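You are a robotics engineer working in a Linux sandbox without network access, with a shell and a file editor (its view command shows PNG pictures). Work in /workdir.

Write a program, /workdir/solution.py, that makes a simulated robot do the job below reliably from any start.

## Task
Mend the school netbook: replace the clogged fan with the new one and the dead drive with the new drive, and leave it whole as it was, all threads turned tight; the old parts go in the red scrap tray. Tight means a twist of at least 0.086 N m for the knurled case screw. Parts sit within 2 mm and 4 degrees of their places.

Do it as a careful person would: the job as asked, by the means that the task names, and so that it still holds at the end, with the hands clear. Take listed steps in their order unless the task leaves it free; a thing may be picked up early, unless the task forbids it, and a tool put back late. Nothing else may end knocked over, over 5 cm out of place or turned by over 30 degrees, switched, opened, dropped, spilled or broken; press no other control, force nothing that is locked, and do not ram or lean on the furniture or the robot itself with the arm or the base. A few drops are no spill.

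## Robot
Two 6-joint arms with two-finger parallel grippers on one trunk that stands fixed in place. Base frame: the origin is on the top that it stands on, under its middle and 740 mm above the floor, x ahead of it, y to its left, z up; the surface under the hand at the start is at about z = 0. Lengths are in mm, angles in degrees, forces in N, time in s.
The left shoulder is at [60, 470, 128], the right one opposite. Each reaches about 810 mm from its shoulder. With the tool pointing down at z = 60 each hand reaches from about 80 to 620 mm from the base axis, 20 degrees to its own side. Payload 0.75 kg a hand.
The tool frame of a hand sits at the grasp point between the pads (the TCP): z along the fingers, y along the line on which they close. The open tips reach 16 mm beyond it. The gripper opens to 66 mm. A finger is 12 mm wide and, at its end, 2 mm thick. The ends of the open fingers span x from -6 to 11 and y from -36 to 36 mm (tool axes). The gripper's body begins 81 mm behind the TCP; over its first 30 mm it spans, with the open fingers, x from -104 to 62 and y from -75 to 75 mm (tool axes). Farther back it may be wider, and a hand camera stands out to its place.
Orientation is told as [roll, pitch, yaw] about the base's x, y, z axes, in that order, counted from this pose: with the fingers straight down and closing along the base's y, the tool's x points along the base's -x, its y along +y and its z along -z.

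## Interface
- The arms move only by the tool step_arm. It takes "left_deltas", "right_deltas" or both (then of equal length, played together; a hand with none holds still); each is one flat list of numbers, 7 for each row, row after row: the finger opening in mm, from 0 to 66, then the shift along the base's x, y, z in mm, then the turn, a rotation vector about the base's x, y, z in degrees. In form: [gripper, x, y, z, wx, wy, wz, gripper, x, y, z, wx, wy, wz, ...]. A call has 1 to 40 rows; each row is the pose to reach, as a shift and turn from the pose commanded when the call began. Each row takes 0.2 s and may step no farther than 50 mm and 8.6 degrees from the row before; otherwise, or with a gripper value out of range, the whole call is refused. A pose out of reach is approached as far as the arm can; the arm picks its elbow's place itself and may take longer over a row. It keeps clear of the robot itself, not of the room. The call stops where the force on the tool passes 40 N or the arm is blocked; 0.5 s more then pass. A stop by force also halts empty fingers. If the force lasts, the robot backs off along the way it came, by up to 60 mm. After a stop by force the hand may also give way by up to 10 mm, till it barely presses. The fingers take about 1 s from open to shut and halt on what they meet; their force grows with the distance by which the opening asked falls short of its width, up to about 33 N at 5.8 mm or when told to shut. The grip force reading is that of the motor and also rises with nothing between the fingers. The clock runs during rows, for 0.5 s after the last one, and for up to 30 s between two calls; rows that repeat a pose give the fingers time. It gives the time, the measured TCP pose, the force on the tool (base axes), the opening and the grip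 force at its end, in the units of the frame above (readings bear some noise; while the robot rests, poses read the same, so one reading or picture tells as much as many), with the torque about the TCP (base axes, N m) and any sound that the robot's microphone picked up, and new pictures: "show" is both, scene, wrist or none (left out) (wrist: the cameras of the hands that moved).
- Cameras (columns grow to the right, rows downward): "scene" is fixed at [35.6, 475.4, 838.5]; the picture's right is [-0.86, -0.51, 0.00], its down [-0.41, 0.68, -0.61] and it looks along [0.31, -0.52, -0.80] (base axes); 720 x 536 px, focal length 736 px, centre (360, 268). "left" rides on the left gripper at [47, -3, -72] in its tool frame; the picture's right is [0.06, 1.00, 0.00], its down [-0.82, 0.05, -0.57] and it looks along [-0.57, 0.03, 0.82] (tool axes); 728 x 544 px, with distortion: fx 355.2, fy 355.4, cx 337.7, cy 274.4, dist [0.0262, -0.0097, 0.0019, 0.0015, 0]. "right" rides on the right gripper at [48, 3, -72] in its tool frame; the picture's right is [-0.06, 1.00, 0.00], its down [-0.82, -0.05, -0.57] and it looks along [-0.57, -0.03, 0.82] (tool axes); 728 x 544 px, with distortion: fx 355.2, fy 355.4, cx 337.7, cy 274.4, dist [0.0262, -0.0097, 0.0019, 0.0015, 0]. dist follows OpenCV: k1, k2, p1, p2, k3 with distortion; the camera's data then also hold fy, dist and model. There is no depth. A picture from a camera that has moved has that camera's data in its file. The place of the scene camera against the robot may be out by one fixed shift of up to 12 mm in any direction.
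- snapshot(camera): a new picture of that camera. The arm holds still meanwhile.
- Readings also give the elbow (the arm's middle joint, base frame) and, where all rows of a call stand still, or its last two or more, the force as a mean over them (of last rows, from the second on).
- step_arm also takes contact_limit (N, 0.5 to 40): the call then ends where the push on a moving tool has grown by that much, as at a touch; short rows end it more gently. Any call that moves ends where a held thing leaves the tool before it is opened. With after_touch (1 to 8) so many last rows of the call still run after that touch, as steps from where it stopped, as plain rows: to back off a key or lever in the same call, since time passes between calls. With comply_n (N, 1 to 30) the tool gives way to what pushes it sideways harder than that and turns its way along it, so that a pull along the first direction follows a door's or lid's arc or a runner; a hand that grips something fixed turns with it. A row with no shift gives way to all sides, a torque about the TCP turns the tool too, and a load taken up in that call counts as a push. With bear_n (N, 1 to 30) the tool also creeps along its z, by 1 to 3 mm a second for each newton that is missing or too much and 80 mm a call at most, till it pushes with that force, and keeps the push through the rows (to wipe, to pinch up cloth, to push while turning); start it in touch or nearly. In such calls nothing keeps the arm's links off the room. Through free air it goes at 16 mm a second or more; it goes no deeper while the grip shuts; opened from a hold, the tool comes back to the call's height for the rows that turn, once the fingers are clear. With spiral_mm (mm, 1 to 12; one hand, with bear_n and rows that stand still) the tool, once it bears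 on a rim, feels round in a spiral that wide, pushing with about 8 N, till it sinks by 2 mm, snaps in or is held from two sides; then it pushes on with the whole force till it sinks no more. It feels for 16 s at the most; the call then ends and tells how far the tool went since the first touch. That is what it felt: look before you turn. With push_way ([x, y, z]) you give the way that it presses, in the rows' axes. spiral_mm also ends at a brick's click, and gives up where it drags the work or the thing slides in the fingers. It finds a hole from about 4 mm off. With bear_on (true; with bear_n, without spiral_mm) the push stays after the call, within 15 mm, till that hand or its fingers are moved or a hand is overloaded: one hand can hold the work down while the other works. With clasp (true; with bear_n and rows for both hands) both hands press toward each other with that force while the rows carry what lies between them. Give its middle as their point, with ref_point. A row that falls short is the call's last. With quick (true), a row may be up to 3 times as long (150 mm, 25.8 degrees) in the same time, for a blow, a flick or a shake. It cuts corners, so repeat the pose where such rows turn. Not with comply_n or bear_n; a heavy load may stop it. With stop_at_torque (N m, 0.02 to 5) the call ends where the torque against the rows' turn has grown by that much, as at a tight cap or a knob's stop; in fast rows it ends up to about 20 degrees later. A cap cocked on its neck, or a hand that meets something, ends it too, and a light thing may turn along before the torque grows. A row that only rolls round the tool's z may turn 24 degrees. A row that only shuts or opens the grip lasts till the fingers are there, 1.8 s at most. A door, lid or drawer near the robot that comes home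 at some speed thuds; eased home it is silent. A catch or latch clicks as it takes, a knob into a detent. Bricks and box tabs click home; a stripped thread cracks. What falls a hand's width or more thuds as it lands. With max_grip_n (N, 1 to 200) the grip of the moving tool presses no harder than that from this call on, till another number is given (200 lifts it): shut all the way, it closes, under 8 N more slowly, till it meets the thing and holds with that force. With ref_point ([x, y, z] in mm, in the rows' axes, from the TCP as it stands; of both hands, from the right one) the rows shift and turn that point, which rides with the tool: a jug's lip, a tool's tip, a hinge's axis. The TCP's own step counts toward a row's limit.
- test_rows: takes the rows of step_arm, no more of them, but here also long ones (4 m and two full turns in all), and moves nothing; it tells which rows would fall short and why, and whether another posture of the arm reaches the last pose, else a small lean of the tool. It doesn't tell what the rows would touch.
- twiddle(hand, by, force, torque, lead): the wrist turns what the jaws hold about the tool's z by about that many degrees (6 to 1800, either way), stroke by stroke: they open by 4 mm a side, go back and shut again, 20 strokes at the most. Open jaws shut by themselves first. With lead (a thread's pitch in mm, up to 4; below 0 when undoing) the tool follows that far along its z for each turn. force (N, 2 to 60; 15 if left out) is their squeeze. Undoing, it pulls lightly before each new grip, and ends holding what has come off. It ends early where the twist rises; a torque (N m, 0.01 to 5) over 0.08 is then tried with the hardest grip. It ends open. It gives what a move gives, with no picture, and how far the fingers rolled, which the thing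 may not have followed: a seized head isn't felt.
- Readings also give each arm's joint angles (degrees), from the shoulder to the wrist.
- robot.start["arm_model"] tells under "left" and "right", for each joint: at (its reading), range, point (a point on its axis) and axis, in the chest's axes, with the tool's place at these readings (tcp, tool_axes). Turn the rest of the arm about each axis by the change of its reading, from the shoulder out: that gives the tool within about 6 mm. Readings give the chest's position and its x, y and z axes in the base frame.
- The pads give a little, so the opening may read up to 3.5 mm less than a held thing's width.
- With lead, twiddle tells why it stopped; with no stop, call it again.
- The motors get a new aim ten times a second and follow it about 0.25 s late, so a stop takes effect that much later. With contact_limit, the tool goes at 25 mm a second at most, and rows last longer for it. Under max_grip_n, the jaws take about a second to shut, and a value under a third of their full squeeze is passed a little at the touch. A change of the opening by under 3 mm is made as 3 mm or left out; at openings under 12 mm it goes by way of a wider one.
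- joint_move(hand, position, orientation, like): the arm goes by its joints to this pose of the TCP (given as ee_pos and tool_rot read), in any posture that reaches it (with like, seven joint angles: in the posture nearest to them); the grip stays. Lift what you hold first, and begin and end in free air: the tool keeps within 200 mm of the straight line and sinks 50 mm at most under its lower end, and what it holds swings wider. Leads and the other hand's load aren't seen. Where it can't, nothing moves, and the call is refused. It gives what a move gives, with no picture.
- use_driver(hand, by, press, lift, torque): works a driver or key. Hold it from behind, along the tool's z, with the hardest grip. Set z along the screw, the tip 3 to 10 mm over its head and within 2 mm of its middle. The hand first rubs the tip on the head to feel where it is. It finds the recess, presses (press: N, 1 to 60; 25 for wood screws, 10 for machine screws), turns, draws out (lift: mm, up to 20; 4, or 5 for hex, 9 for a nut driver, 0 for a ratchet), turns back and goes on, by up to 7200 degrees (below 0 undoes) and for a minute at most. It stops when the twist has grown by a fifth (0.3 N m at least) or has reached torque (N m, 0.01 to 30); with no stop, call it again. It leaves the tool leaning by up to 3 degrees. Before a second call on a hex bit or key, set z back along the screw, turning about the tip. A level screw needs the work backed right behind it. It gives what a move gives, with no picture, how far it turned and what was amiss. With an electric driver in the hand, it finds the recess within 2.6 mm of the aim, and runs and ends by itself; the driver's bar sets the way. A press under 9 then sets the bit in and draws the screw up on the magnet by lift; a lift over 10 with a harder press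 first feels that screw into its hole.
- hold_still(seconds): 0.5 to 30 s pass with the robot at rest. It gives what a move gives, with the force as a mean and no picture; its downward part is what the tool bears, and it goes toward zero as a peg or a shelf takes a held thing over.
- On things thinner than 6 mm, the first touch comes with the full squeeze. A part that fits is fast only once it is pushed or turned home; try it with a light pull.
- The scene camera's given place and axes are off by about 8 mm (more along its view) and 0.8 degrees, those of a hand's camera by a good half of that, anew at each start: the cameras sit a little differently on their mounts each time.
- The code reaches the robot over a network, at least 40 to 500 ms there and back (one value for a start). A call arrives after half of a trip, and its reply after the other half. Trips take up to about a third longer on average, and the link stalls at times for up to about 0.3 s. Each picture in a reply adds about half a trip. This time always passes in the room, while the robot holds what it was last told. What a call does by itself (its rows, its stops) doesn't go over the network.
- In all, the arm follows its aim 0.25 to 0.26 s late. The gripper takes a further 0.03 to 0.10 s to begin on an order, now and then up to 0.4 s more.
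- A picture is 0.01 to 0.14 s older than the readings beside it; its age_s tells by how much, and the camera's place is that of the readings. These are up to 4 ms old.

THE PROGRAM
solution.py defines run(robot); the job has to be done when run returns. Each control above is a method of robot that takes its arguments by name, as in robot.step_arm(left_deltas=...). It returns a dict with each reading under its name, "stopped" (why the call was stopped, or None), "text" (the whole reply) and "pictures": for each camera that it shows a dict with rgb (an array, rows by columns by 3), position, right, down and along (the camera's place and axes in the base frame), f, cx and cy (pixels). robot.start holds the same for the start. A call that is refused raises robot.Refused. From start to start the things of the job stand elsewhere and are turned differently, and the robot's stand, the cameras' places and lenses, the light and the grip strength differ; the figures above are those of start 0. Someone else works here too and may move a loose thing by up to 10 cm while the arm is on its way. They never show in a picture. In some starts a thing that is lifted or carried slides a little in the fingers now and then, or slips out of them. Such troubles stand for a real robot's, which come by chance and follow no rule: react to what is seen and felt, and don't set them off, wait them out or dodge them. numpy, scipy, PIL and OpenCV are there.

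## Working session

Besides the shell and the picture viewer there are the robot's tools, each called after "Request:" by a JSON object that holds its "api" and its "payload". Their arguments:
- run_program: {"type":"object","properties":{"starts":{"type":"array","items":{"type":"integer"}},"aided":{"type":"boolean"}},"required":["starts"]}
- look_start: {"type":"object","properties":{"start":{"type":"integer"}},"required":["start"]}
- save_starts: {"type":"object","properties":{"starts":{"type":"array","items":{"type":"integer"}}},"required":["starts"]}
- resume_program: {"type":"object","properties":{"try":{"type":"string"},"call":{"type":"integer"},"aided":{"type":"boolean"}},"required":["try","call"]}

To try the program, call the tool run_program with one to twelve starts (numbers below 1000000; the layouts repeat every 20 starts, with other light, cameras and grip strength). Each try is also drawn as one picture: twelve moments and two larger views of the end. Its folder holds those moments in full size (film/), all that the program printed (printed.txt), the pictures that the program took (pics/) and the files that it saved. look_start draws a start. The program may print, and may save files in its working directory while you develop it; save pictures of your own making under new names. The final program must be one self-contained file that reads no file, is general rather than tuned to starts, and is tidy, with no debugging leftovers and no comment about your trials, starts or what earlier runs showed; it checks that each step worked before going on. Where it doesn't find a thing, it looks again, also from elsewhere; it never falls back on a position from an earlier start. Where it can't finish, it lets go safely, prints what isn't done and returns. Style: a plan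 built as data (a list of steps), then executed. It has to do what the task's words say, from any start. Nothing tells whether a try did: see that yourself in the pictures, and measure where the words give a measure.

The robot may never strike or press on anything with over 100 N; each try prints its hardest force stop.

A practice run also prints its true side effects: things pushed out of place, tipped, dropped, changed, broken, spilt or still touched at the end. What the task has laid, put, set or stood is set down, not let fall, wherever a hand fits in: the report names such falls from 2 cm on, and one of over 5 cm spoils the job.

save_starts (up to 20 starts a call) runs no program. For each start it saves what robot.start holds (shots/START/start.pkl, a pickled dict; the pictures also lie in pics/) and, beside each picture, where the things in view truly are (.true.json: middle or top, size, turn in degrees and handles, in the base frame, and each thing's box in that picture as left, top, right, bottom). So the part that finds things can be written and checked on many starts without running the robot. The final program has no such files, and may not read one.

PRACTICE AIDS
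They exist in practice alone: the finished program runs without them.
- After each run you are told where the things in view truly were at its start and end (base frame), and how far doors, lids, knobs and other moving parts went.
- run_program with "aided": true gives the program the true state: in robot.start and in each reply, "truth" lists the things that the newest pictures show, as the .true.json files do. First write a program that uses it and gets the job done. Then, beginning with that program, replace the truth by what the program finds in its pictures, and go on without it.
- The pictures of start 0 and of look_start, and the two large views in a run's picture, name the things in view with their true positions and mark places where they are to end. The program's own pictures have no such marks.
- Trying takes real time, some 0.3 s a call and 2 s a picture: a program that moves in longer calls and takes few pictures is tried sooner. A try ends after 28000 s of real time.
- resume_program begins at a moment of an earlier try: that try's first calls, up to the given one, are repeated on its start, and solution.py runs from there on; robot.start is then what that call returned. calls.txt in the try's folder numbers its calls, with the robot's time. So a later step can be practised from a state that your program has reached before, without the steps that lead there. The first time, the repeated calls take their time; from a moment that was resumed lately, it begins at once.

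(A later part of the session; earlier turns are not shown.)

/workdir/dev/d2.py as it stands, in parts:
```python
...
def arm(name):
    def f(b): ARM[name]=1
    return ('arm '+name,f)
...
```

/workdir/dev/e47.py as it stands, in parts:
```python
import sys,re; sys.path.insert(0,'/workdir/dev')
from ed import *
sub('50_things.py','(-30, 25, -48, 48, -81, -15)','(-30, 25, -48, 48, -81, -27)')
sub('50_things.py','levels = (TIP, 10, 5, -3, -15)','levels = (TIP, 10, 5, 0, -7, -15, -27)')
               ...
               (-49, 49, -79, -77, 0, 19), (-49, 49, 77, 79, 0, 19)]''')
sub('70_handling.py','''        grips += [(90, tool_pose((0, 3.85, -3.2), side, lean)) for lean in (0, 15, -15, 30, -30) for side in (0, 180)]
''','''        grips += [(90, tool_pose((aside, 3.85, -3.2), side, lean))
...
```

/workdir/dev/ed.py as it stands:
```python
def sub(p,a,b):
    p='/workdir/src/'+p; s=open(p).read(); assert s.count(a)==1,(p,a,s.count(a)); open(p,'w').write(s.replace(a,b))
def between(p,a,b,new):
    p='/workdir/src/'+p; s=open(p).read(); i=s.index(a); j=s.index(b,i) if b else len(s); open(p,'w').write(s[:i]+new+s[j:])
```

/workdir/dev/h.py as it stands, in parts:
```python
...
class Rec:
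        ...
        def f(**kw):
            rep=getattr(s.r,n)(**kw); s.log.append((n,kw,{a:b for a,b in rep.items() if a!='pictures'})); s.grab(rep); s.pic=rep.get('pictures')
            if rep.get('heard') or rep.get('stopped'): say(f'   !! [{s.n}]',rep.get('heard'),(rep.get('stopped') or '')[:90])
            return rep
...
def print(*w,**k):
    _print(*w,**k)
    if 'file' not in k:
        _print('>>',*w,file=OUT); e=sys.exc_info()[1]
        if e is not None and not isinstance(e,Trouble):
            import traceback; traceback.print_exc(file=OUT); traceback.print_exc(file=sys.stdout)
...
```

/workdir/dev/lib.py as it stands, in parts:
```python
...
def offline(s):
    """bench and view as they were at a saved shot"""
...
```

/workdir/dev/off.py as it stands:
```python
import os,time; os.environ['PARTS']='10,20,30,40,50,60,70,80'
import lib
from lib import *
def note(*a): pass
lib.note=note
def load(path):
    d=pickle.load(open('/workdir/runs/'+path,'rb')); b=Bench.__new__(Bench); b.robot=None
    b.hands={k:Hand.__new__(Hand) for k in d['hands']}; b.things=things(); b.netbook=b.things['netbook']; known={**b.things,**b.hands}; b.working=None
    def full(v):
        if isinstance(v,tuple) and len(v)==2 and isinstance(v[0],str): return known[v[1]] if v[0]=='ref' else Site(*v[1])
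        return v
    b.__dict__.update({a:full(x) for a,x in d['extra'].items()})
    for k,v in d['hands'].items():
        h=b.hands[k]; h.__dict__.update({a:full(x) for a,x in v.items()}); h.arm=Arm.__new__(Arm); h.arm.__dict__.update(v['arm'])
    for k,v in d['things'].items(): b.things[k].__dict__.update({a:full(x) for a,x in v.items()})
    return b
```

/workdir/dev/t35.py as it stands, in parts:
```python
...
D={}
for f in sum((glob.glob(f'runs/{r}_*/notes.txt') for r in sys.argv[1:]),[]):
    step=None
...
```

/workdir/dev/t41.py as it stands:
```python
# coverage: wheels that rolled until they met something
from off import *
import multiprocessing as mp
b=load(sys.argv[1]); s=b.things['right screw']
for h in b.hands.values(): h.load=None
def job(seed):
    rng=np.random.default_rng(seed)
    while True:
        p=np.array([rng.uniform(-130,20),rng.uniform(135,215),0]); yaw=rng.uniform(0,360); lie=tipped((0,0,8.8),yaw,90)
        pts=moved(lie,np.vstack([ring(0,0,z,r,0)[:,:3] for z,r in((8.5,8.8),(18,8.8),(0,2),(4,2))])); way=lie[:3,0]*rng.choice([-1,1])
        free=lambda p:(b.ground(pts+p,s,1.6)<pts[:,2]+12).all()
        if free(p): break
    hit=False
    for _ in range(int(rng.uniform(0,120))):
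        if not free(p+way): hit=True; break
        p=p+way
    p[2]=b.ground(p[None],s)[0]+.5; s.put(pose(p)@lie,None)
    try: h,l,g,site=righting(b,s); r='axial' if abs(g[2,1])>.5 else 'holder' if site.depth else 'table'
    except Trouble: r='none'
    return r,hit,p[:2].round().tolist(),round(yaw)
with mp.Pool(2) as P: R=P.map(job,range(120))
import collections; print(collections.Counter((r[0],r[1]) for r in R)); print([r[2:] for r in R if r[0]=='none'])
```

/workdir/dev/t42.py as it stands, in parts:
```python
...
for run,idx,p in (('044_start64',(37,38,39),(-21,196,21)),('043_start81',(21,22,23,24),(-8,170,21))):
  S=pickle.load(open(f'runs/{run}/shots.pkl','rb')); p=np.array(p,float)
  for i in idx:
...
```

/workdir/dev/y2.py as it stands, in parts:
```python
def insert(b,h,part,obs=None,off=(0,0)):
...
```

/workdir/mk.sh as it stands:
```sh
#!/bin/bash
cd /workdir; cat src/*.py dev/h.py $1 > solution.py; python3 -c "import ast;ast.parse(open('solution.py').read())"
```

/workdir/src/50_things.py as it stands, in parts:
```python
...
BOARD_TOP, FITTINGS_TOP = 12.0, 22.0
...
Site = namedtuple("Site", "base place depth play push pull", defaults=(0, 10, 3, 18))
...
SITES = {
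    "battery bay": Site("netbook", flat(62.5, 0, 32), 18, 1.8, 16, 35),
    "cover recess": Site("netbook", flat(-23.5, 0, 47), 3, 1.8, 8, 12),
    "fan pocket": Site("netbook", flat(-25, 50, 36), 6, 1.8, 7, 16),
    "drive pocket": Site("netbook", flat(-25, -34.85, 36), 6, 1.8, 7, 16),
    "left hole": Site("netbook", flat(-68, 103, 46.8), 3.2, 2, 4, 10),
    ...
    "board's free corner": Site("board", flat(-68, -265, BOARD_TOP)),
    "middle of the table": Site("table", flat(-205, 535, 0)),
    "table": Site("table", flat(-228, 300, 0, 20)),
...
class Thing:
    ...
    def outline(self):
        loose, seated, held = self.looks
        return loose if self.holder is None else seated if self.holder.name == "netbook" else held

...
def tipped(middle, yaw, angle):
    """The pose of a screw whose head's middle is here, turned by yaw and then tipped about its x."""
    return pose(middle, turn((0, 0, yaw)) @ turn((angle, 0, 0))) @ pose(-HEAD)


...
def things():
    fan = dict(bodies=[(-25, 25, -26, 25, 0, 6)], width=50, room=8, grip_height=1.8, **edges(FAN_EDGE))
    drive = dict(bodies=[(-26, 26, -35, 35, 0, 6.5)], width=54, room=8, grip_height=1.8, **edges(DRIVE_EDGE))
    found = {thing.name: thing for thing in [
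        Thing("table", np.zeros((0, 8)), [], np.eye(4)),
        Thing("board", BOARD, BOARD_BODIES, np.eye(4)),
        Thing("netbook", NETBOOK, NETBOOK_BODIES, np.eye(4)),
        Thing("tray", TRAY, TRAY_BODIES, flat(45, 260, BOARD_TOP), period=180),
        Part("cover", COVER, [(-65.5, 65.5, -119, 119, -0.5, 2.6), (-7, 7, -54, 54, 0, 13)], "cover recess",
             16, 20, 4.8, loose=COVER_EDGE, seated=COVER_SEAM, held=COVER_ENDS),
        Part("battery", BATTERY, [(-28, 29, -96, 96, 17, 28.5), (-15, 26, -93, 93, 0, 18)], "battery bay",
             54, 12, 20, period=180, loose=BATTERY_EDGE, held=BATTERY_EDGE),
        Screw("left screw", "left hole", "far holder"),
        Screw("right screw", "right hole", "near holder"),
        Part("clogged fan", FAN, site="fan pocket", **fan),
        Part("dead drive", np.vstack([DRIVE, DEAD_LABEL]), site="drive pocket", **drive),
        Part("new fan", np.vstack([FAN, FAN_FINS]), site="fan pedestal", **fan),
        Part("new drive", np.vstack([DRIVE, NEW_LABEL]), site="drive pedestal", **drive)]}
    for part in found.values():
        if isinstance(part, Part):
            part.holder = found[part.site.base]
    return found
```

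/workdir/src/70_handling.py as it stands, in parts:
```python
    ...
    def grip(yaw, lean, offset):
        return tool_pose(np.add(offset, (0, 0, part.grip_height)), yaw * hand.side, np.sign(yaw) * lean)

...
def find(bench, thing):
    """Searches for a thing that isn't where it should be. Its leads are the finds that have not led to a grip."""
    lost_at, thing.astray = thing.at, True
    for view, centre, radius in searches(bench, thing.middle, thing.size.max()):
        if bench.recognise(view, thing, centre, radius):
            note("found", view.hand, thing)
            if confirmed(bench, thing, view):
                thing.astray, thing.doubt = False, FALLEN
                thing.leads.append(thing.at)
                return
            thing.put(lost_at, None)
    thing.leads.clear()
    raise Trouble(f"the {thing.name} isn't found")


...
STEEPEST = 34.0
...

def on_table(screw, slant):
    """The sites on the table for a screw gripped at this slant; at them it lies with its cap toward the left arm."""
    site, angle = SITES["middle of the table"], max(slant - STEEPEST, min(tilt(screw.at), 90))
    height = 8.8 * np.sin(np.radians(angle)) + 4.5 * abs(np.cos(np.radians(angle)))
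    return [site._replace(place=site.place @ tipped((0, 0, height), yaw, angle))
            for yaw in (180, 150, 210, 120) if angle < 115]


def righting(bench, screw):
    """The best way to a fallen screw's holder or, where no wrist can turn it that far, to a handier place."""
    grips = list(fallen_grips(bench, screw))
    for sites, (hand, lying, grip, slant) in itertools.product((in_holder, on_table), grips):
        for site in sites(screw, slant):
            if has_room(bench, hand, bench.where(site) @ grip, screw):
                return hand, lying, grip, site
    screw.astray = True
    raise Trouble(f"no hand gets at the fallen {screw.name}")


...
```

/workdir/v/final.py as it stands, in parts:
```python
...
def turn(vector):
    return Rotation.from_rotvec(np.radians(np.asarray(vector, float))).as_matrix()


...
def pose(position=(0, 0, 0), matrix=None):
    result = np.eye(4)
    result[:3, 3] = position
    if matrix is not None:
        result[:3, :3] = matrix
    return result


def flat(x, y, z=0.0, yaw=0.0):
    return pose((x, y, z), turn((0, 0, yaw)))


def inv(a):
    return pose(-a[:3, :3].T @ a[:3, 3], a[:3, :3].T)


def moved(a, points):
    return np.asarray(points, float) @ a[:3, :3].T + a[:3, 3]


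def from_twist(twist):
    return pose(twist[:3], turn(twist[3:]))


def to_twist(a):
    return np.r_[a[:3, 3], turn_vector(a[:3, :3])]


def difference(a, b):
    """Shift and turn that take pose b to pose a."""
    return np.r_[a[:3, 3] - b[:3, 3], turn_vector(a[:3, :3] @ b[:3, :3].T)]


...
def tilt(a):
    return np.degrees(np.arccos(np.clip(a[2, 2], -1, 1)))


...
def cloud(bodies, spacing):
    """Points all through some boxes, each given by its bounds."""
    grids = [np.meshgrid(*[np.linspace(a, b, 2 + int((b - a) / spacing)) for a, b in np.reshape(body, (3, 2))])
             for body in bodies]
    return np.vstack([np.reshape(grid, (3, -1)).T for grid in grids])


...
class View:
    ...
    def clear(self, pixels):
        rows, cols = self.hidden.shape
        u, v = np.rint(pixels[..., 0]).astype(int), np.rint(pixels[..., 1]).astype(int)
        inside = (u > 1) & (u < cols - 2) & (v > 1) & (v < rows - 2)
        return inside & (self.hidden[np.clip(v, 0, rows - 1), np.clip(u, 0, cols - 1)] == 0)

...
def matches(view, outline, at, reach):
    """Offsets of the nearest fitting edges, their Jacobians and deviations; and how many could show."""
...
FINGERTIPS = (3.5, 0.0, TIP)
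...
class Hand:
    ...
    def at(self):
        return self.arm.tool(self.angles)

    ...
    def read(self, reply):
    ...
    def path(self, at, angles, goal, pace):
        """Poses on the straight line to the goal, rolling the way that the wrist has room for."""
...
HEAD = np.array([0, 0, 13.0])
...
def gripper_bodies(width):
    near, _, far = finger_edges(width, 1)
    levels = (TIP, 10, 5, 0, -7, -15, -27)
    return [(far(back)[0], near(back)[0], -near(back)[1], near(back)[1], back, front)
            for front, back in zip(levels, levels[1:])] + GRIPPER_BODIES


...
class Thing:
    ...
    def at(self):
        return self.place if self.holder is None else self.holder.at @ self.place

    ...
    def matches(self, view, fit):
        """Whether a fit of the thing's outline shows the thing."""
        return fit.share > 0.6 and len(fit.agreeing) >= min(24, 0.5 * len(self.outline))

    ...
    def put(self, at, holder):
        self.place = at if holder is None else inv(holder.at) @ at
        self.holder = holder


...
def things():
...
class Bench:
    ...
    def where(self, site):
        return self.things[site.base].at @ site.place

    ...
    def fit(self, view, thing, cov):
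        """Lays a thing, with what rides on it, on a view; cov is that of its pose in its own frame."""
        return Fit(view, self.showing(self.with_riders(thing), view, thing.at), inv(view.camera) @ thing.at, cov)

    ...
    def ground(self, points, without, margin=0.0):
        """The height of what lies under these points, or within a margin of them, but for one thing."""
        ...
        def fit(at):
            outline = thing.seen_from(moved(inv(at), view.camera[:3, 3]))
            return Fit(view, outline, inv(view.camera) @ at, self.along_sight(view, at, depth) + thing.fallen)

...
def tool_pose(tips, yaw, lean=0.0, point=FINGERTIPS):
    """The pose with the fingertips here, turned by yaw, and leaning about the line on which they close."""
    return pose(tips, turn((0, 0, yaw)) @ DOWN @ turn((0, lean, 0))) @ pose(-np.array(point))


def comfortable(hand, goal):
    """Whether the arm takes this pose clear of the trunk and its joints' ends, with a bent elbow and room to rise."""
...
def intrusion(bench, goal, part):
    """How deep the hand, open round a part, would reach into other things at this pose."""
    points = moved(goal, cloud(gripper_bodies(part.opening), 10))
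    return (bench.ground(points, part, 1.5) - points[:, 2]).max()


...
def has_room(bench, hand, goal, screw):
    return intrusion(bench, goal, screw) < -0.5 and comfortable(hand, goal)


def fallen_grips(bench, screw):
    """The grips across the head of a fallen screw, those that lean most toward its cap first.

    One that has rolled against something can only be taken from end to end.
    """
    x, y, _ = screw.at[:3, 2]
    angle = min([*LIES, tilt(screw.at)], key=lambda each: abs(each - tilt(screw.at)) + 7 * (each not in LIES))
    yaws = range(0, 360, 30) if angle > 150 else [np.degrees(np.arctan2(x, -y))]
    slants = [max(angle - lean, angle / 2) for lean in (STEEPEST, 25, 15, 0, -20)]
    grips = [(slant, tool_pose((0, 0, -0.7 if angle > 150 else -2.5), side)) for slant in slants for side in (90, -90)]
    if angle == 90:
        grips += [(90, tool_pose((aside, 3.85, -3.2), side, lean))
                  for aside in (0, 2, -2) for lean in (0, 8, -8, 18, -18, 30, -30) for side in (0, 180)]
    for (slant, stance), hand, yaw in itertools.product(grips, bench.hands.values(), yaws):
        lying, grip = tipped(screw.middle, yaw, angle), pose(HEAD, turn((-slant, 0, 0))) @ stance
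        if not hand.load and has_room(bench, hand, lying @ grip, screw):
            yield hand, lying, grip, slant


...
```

```bash
cd /workdir && cat > dev/t43.py <<'E'
from off import *
import re, multiprocessing as mp
def one(d):
    S=pickle.load(open(d+'/shots.pkl','rb')); out=[]; seen=set()
    for m in re.finditer(r'\[(\d+)\] found \S+ (\w+ screw) \[([^\]]*)\] T\[(.*?)\]y(-?\d+)t(\d+)',open(d+'/notes.txt').read()):
        tw=np.array(m[3].split(),float); at=from_twist(tw); p=np.array(m[4].split(','),float); n=int(m[1])
        key=tuple(np.round(tw/6))
        if key in seen: continue
        seen.add(key)
        true=np.linalg.norm(moved(at,(0,0,9.3))-p)<5 and abs(tilt(at)-int(m[6]))<20
        first=[s for s in S if int(s['tag'])==n]
        if not first: continue
        sh=[]
        for s in [s for s in S if int(s['tag'])>n][:3]:
            if np.linalg.norm(moved(s['tool'],FINGERTIPS)[:2]-moved(at,HEAD)[:2])>20: break
            if np.linalg.norm(difference(s['cam'],first[0]['cam'])[3:])<40: continue
            b,v=offline(s); t=b.things[m[2]]; t.put(at,None); f=b.fit(v,t,t.fallen)
            sh.append(round(f.share,2) if t.matches(v,f) else 0)
        if sh: out.append((bool(true),max(sh),round(tilt(at)),d[-7:],n))
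    return out
with mp.Pool(2) as P: R=sum(P.map(one,sorted(glob.glob('runs/04[34]_*')+glob.glob('runs/029_*')+['runs/036_start39'])),[])
print('true',sorted(r[1] for r in R if r[0])); print('false',sorted(r[1] for r in R if not r[0])); print([r for r in R if not r[0] and r[1]>.66])
E
python3 dev/t43.py; cat > dev/e48.py <<'E'
import sys,re; sys.path.insert(0,'/workdir/dev')
from ed import *
sub('70_handling.py','for yaw in (180, 150, 210, 120) if angle < 115]','for yaw in (180, 150, 210, 120, 240, 90, 270) if angle < 115]')
E
python3 dev/t41.py 044_start81/cp/3.pkl | head -1;  python3 dev/e48.py; python3 dev/t41.py 044_start81/cp/3.pkl | head -1
```

```text
true [0.74, 0.74, 0.76, 0.76, 0.76, 0.76, 0.79, 0.82, 0.82, 0.84, 0.84, 0.85, 0.88, 0.88, 0.88, 0.88, 0.89, 0.89, 0.89, 0.9, 0.9, 0.9, 0.9, 0.92, 0.92, 0.92, 0.93, 0.93, 0.93, 0.93, 0.93, 0.94, 0.95, 0.95, 0.95, 0.95, 0.95, 0.96, 0.96, 0.96, 0.97, 0.97, 0.97, 0.97, 0.98, 1.0, 1.0, 1.0, 1.0, 1.0, 1.0, 1.0, 1.0, 1.0, 1.0, 1.0, 1.0, 1.0, 1.0, 1.0, 1.0, 1.0, 1.0, 1.0, 1.0]
false [0, 0, 0, 0, 0, 0, 0, 0, 0, 0, 0, 0, 0.51, 0.55, 0.56, 0.58, 0.6, 0.6, 0.6, 0.61, 0.61, 0.61, 0.62, 0.63, 0.63, 0.66, 0.67, 0.67, 0.68, 0.68, 0.68, 0.69, 0.72, 0.73, 0.73, 0.78, 0.8, 0.83, 0.85, 1.0]
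[(False, 0.68, 95, 'start14', 694), (False, 0.67, 97, 'start14', 788), (False, 0.85, 2, 'start39', 814), (False, 0.8, 3, 'start39', 890), (False, 1.0, 5, 'start39', 985), (False, 0.69, 95, 'start63', 287), (False, 0.73, 174, 'start63', 360), (False, 0.78, 89, 'start64', 525), (False, 0.72, 30, 'start68', 433), (False, 0.68, 104, 'start68', 460), (False, 0.68, 30, 'start68', 492), (False, 0.67, 92, 'start81', 142), (False, 0.73, 174, 'start81', 202), (False, 0.83, 87, 'start81', 221)]
Counter({('none', True): 40, ('holder', False): 25, ('axial', True): 18, ('none', False): 11, ('holder', True): 9, ('table', False): 8, ('axial', False): 7, ('table', True): 2})
Counter({('none', True): 36, ('holder', False): 25, ('axial', True): 21, ('table', False): 10, ('axial', False): 9, ('holder', True): 9, ('none', False): 7, ('table', True): 3})
```

```bash
cd /workdir && cat > dev/e49.py <<'E'
import sys,re; sys.path.insert(0,'/workdir/dev')
from ed import *
between('70_handling.py','def on_table(','def righting(','''def in_the_open(screw, slant):
    """The open sites for a screw gripped at this slant; at the first of them its cap lies toward the left arm."""
    angle = max(slant - STEEPEST, min(tilt(screw.at), 90))
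    height = 8.8 * np.sin(np.radians(angle)) + 4.5 * abs(np.cos(np.radians(angle)))
    return [site._replace(place=site.place @ tipped((0, 0, height), yaw, angle))
            for yaw in (180, 150, 210, 120, 240, 90, 270) if angle < 115
            for site in (SITES["middle of the table"], SITES["board's left end"])]


''')
sub('70_handling.py','(in_holder, on_table)','(in_holder, in_the_open)')
sub('50_things.py','''    "middle of the table"''','''    "board's left end": Site("board", flat(-80, 315, BOARD_TOP)),
    "middle of the table"''')
sub('70_handling.py','''    thing.leads.clear()
''','''    thing.leads, thing.sure = [], max(thing.sure - 0.05, 0.66)
''')
sub('70_handling.py','''    """Searches for a thing that isn't where it should be. Its leads are the finds that have not led to a grip."""
''','''    """Searches for a thing that isn't where it should be. Its leads are the finds that have not led to a grip.

    After a search in vain, the next one asks for less of the outline.
    """
''')
E
python3 dev/e49.py; python3 dev/t41.py 044_start81/cp/3.pkl | head -1; python3 dev/t41.py 043_start63/cp/5.pkl | head -1
cat > dev/t44.py <<'E'
from off import *
for cp,tw in (('044_start81/cp/3.pkl',[-83.3,164.1,20.6,42.7,102.2,99.7]),('044_start64/cp/5.pkl',[-30.6,198.4,20.9,73.5,58.6,60.5])):
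    b=load(cp); s=b.things['right screw']; s.put(from_twist(np.array(tw)),None)
    for h in b.hands.values(): h.load=None
    t0=time.time()
    try: h,l,g,site=righting(b,s); print(cp,h.name,to_twist(g),round(180-tilt(l@g)),to_twist(site.place),time.time()-t0)
    except Trouble as e: print(cp,e)
E
python3 dev/t44.py
```

```text
Counter({('axial', True): 27, ('none', True): 27, ('holder', False): 25, ('table', False): 11, ('axial', False): 10, ('holder', True): 9, ('table', True): 6, ('none', False): 5})
Counter({('axial', True): 27, ('none', True): 27, ('holder', False): 25, ('table', False): 11, ('axial', False): 10, ('holder', True): 9, ('table', True): 6, ('none', False): 5})
044_start81/cp/3.pkl left [-3.5  12.    9.15 90.   -0.    0.  ] 0 [-80.   302.    20.8    0.   127.28 127.28] 0.7220702171325684
044_start64/cp/5.pkl no hand gets at the fallen right screw
```

```bash
cd /workdir && cat > dev/e50.py <<'E'
import sys,re; sys.path.insert(0,'/workdir/dev')
from ed import *
sub('70_handling.py','''    if angle == 90:
''','''    if angle == 90:
        grips += [(slant, tool_pose((0, 2.5, -2.5), side)) for slant in (90, 105, 120) for side in (90, -90)]
''')
E
python3 dev/e50.py; python3 dev/t44.py; python3 dev/t41.py 043_start63/cp/5.pkl | head -1; python3 dev/fin.py v/final.py; cp -r src keep/src045; ./mk.sh dev/d1.py
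```

```text
044_start81/cp/3.pkl left [-3.5  12.    9.15 90.   -0.    0.  ] 0 [-80.   302.    20.8    0.   127.28 127.28] 0.743687629699707
044_start64/cp/5.pkl no hand gets at the fallen right screw
Counter({('holder', False): 25, ('axial', True): 25, ('none', True): 24, ('table', False): 15, ('table', True): 11, ('holder', True): 9, ('axial', False): 9, ('none', False): 2})
1916 lines; long: []
unused top: []
unused methods: []
unused attrs: ['__doc__']
unused in seen_from ['eye']
unused in matches ['view']
```

```bash
cd /workdir && cat > dev/t45.py <<'E'
from off import *
b=load('044_start64/cp/5.pkl'); s=b.things['right screw']; h=b.hands['left']; h.load=None
s.put(from_twist(np.array([-30.6,198.4,20.9,73.5,58.6,60.5])),None); x,y,_=s.at[:3,2]; ly=tipped(s.middle,np.degrees(np.arctan2(x,-y)),90); print(s.middle)
for slant in (90,105,120):
  for side in (90,-90):
    g=ly@pose(HEAD, turn((-slant, 0, 0)))@tool_pose((0, 2.5, -2.5), side)
    P=moved(g, cloud(gripper_bodies(s.opening), 10)); d=b.ground(P,s,1.5)-P[:,2]
    print(slant,side,d.max().round(1),P[d.argmax()].round(),(b.ground(P,s,0)-P[:,2]).max().round(1),comfortable(h,g),[has_room(b,h,b.where(q)@inv(ly)@g,s) for q in in_the_open(s,slant)].count(True))
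E
python3 dev/t45.py
```

```text
[-18.03 195.54  21.29]
90 90 12.2 [-10. 214.  19.] 7.0 True 11
90 -90 12.2 [-10. 213.  19.] 7.0 True 11
105 90 11.2 [-10. 213.  20.] -4.4 True 11
105 -90 11.0 [ -9. 213.  20.] 5.6 True 7
120 90 10.1 [-10. 213.  21.] -3.0 True 8
120 -90 9.8 [ -9. 213.  21.] -3.4 True 7
```

```bash
cd /workdir && cat > dev/e51.py <<'E'
import sys,re; sys.path.insert(0,'/workdir/dev')
from ed import *
sub('70_handling.py','''    """How deep the hand, open round a part, would reach into other things at this pose."""
''','''    """How deep the hand, open round a part, would reach into other things at this pose; at first with a margin."""
''')
sub('70_handling.py','bench.ground(points, part, 1.5)','bench.ground(points, part, 1.5 if len(part.leads) < 2 else 0)')
E
python3 dev/e51.py; python3 dev/fin.py v/final.py | head -3; rm -rf keep/src045; cp -r src keep/src045; ./mk.sh dev/d1.py
```

```text
1916 lines; long: []
unused top: []
unused methods: []
```

Request:
{"api": "run_program", "payload": {"starts": [64,81,67,69], "aided": true}}

```text
start 64: the program ran to its end; ended at 1359 s after 714 calls; force stops 0; side effects: none; picture: runs/045_start64/film.png
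truly, at the start (base frame, mm): new fan middle [410.0, -245.0, 25.0], turned -90.0 degrees; new drive middle [410.0, -350.0, 24.0], turned -90.0 degrees; service cover middle [321.0, -45.0, 54.0], turned -90.0 degrees; knurled case screw middle [277.0, 58.0, 52.0], turned -90.0 degrees; knurled case screw middle [277.0, -148.0, 52.0], turned -90.0 degrees; long-life battery middle [407.0, -45.0, 47.0], turned -90.0 degrees; clogged fan middle [320.0, 5.0, 41.0], turned -90.0 degrees; school netbook middle [345.0, -45.0, 33.0], turned -90.0 degrees; blue work board middle [340.0, -45.0, 11.0], turned -90.0 degrees; red scrap tray middle [390.0, 215.0, 23.0], turned -90.0 degrees; netbook leaflet middle [610.0, -46.0, 133.0], turned -92.0 degrees
truly, at the end (base frame, mm): new fan middle [410.0, -245.0, 25.0], turned -90.0 degrees; new drive middle [410.0, -350.0, 24.0], turned -90.0 degrees; service cover middle [322.0, -45.0, 54.0], turned -90.0 degrees; knurled case screw middle [277.0, 58.0, 52.0], turned -90.0 degrees; knurled case screw middle [255.0, 146.0, 24.0], turned -45.0 degrees; long-life battery middle [408.0, -45.0, 47.0], turned -90.0 degrees; clogged fan middle [320.0, 5.0, 41.0], turned -90.0 degrees; scrap tray top [390.0, 215.0, 16.0], turned -90.0 degrees; red scrap tray middle [390.0, 215.0, 23.0], turned -90.0 degrees; school netbook middle [345.0, -45.0, 33.0], turned -90.0 degrees; blue work board middle [340.0, -45.0, 11.0], turned -90.0 degrees; netbook leaflet middle [610.0, -46.0, 133.0], turned -92.0 degrees
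stand the right screw in a holder: dropped on purpose
drop again right screw: dropped on purpose
drop again right screw: the right screw isn't found
drop again right screw: the right screw isn't found
drop again right screw: the right screw isn't found
drop again right screw: dropped on purpose
drop again right screw: dropped on purpose
The netbook is mended.

start 81: the program ran to its end; ended at 867 s after 535 calls; force stops 0; side effects: none; picture: runs/045_start81/film.png
truly, at the start (base frame, mm): new fan middle [360.0, -195.0, 25.0], turned -90.0 degrees; new drive middle [360.0, -300.0, 24.0], turned -90.0 degrees; service cover middle [272.0, 5.0, 54.0], turned -90.0 degrees; knurled case screw middle [227.0, 108.0, 52.0], turned -90.0 degrees; knurled case screw middle [227.0, -98.0, 52.0], turned -90.0 degrees; long-life battery middle [357.0, 5.0, 47.0], turned -90.0 degrees; scrap tray top [340.0, 265.0, 16.0], turned -90.0 degrees; school netbook middle [295.0, 5.0, 33.0], turned -90.0 degrees; red scrap tray middle [340.0, 265.0, 23.0], turned -90.0 degrees; blue work board middle [290.0, 5.0, 11.0], turned -90.0 degrees; netbook leaflet middle [562.0, -1.0, 133.0], turned -91.0 degrees
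truly, at the end (base frame, mm): new fan middle [360.0, -195.0, 25.0], turned -90.0 degrees; new drive middle [360.0, -300.0, 24.0], turned -90.0 degrees; service cover middle [271.0, 5.0, 54.0], turned -90.0 degrees; knurled case screw middle [227.0, 108.0, 52.0], turned -90.0 degrees; knurled case screw middle [205.0, 196.0, 24.0], turned 162.0 degrees; long-life battery middle [357.0, 5.0, 47.0], turned -90.0 degrees; scrap tray top [340.0, 265.0, 16.0], turned -90.0 degrees; red scrap tray middle [340.0, 265.0, 23.0], turned -90.0 degrees; school netbook middle [295.0, 5.0, 33.0], turned -90.0 degrees; blue work board middle [290.0, 5.0, 11.0], turned -90.0 degrees; netbook leaflet middle [562.0, -1.0, 133.0], turned -91.0 degrees
stand the right screw in a holder: dropped on purpose
drop again right screw: dropped on purpose
drop again right screw: dropped on purpose
drop again right screw: dropped on purpose
The netbook is mended.

start 67: the program ran to its end; ended at 913 s after 622 calls; force stops 0; side effects: none; picture: runs/045_start67/film.png
truly, at the start (base frame, mm): new fan middle [410.0, -245.0, 25.0], turned -90.0 degrees; new drive middle [410.0, -350.0, 24.0], turned -90.0 degrees; service cover middle [321.0, -45.0, 54.0], turned -90.0 degrees; knurled case screw middle [277.0, 58.0, 52.0], turned -90.0 degrees; knurled case screw middle [277.0, -148.0, 52.0], turned -90.0 degrees; long-life battery middle [407.0, -45.0, 47.0], turned -90.0 degrees; clogged fan middle [320.0, 5.0, 41.0], turned -90.0 degrees; school netbook middle [345.0, -45.0, 33.0], turned -90.0 degrees; blue work board middle [340.0, -45.0, 11.0], turned -90.0 degrees; red scrap tray middle [390.0, 215.0, 23.0], turned -90.0 degrees; netbook leaflet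 middle [608.0, -60.0, 133.0], turned -89.0 degrees
truly, at the end (base frame, mm): new fan middle [410.0, -245.0, 25.0], turned -90.0 degrees; new drive middle [410.0, -350.0, 24.0], turned -90.0 degrees; service cover middle [322.0, -45.0, 54.0], turned -90.0 degrees; knurled case screw middle [277.0, 58.0, 52.0], turned -90.0 degrees; knurled case screw middle [255.0, 145.0, 24.0], turned 159.0 degrees; long-life battery middle [408.0, -45.0, 47.0], turned -90.0 degrees; clogged fan middle [320.0, 5.0, 41.0], turned -90.0 degrees; red scrap tray middle [390.0, 215.0, 23.0], turned -90.0 degrees; school netbook middle [345.0, -45.0, 33.0], turned -90.0 degrees; blue work board middle [340.0, -45.0, 11.0], turned -90.0 degrees; netbook leaflet middle [608.0, -60.0, 133.0], turned -89.0 degrees
stand the right screw in a holder: dropped on purpose
drop again right screw: dropped on purpose
drop again right screw: dropped on purpose
drop again right screw: the left hand can't reach [-198.0  102.0  105.0]
drop again right screw: dropped on purpose
The netbook is mended.

start 69: the program ran to its end; ended at 509 s after 245 calls; force stops 3, the hardest at 41 N; side effects: none; picture: runs/045_start69/film.png
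truly, at the start (base frame, mm): new fan middle [410.0, -245.0, 25.0], turned -90.0 degrees; new drive middle [410.0, -350.0, 24.0], turned -90.0 degrees; service cover middle [321.0, -45.0, 54.0], turned -90.0 degrees; knurled case screw middle [277.0, 58.0, 52.0], turned -90.0 degrees; knurled case screw middle [277.0, -148.0, 52.0], turned -90.0 degrees; long-life battery middle [407.0, -45.0, 47.0], turned -90.0 degrees; clogged fan middle [320.0, 5.0, 41.0], turned -90.0 degrees; scrap tray top [390.0, 215.0, 16.0], turned -90.0 degrees; school netbook middle [345.0, -45.0, 33.0], turned -90.0 degrees; blue work board middle [340.0, -45.0, 11.0], turned -90.0 degrees; red scrap tray middle [390.0, 215.0, 23.0], turned -90.0 degrees; netbook leaflet middle [610.0, -30.0, 133.0], turned -90.0 degrees
truly, at the end (base frame, mm): new fan middle [410.0, -245.0, 25.0], turned -90.0 degrees; new drive middle [410.0, -350.0, 24.0], turned -90.0 degrees; service cover middle [322.0, -45.0, 54.0], turned -90.0 degrees; knurled case screw middle [277.0, 59.0, 52.0], turned -90.0 degrees; knurled case screw middle [255.0, 122.0, 20.0], turned -169.0 degrees; long-life battery middle [408.0, -45.0, 47.0], turned -90.0 degrees; clogged fan middle [320.0, 5.0, 41.0], turned -90.0 degrees; red scrap tray middle [390.0, 215.0, 23.0], turned -90.0 degrees; school netbook middle [345.0, -45.0, 33.0], turned -90.0 degrees; blue work board middle [340.0, -45.0, 11.0], turned -90.0 degrees; netbook leaflet middle [610.0, -30.0, 133.0], turned -90.0 degrees
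stand the right screw in a holder: dropped on purpose
stand the right screw in a holder: no hand gets at the fallen right screw
stand the right screw in a holder: the fingers don't get round the right screw
stand the right screw in a holder: the fingers don't get round the right screw
stand the right screw in a holder: no hand gets at the fallen right screw
stand the right screw in a holder: the right screw isn't found
stand the right screw in a holder: no hand gets at the fallen right screw
stand the right screw in a holder: the fingers don't get round the right screw
Not done: stand the right screw in a holder; arm; drop again right screw; arm; drop again right screw; arm; drop again right screw
```

```bash
cd /workdir && ls && ls runs | tail -20
```

```text
dev
keep
mk.sh
n.sh
pics
runs
shots
solution.py
src
src_old1
start0
v
042_start57
042_start58
042_start59
042_start60
042_start61
042_start62
043_start63
043_start64
043_start68
043_start81
044_start63
044_start64
044_start65
044_start66
044_start68
044_start81
045_start64
045_start67
045_start69
045_start81
```

```bash
cd /workdir && wc -l src/*.py && cat src/80_plan.py
```

```text
    6 src/05_head.py
   99 src/10_geom.py
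  236 src/20_vision.py
   50 src/30_model.py
  348 src/40_arm.py
  260 src/50_things.py
  197 src/60_bench.py
  646 src/70_handling.py
   92 src/80_plan.py
 1934 total


# ---------------------------------------------------------------- the job

def survey(bench):
    """Finds the board, and lets each hand learn from a few pictures where it truly is."""
    if not bench.find_board():
        for hand in bench.hands.values():
            hand.move(shifted(hand.at, x=-15, z=25))
        raise Trouble("the board isn't seen")
    for hand in bench.hands.values():
        fixes = [bench.view(hand).fixed]
        travel(bench, hand, tool_pose((-60, 130 * hand.side, 140), 40 * hand.side, 10))
        fixes.append(bench.look(hand).fixed)
        retire(bench, hand)
        fixes.append(bench.look(hand).fixed)
        if sum(fixes) < 2:
            raise Trouble(f"the {hand.name} hand doesn't see the board")
    bench.things["table"].place = flat(0, bench.hands["right"].arm.shoulder[1])


def check(bench, *parts):
    """Sees that these parts still lie at their sites."""
    for part in parts:
        place = bench.where(part.site)
        seen = any(bench.sight(view, part, LET_GO) for view in views_round(bench, place[:3, 3]))
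        note("check", None, part, seen, to_twist(inv(place) @ part.at))
        if not seen or np.linalg.norm((part.at - place)[:2, 3]) > part.site.play + 1:
            raise Trouble(f"the {part.name} isn't at its place")


def put_back(bench, hand):
    """Returns what a hand holds to where it lay before, or else sets it down."""
    try:
        if hand.load:
            transfer(bench, hand, hand.load, hand.load.site)
    finally:
        set_down(hand)


PLAN = [
    ("find the work", survey),
    ("take the battery out", pull_battery, "right", "left", "battery", "table"),
    ("undo the right screw", undo, "right", "right screw"),
    ("undo the left screw", undo, "left", "left screw"),
    ("stand the left screw in a holder", transfer, "left", "left screw", "far holder"),
    ("stand the right screw in a holder", transfer, "left", "right screw", "near holder"),
    ("lay the cover aside", transfer, "right", "cover", "board's free corner"),
    ("scrap the clogged fan", scrap, "left", "clogged fan", "tray", "tray's left half"),
    ("fit the new fan", transfer, "right", "new fan", "fan pocket"),
    ("scrap the dead drive", scrap, "left", "dead drive", "tray", "tray's right half"),
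    ("fit the new drive", transfer, "right", "new drive", "drive pocket"),
    ("put the cover on", transfer, "right", "cover", "cover recess"),
    ("start the right screw", start_screw, "left", "right screw", "right hole"),
    ("start the left screw", start_screw, "left", "left screw", "left hole"),
    ("tighten the left screw", tighten, "left", "left screw"),
    ("tighten the right screw", tighten, "right", "right screw"),
    ("put the battery in", fit_battery, "right", "left", "battery", "battery bay"),
    ("check the work", check, "battery", "cover", "dead drive", "clogged fan"),
    ("take the hands away", stand_clear),
]
GIVE_UP = [
    ("empty the left hand", put_back, "left"),
    ("empty the right hand", put_back, "right"),
    ("take the hands away", stand_clear),
]
ATTEMPTS = 8


def perform(bench, text, action, *names):
    """One step, tried again where it goes wrong, every second time with a new grip. Tells whether it is done."""
    known = {**bench.hands, **bench.things, **SITES}
    for attempt in range(ATTEMPTS):
        try:
            for hand in bench.hands.values() if attempt in (2, 4, 6) else ():
                put_back(bench, hand)
            action(bench, *(known[name] for name in names))
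            return True
        except Exception as trouble:
            print(f"{text}: {trouble}")
    return False


def run(robot):
    bench = Bench(robot)
    for number, step in enumerate(PLAN):
        if not perform(bench, *step):
            for other in GIVE_UP:
                perform(bench, *other)
            print("Not done:", "; ".join(text for text, *_ in PLAN[number:]))
            return
    print("The netbook is mended.")
```

```bash
cd /workdir && cat runs/045_start69/printed.txt | tail -40; grep -n -i "force\|stop" runs/045_start69/calls.txt | head -20
```

```text
stand the right screw in a holder: dropped on purpose
stand the right screw in a holder: no hand gets at the fallen right screw
stand the right screw in a holder: the fingers don't get round the right screw
stand the right screw in a holder: the fingers don't get round the right screw
stand the right screw in a holder: no hand gets at the fallen right screw
stand the right screw in a holder: the right screw isn't found
stand the right screw in a holder: no hand gets at the fallen right screw
stand the right screw in a holder: the fingers don't get round the right screw
Not done: stand the right screw in a holder; arm; drop again right screw; arm; drop again right screw; arm; drop again right screw
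```

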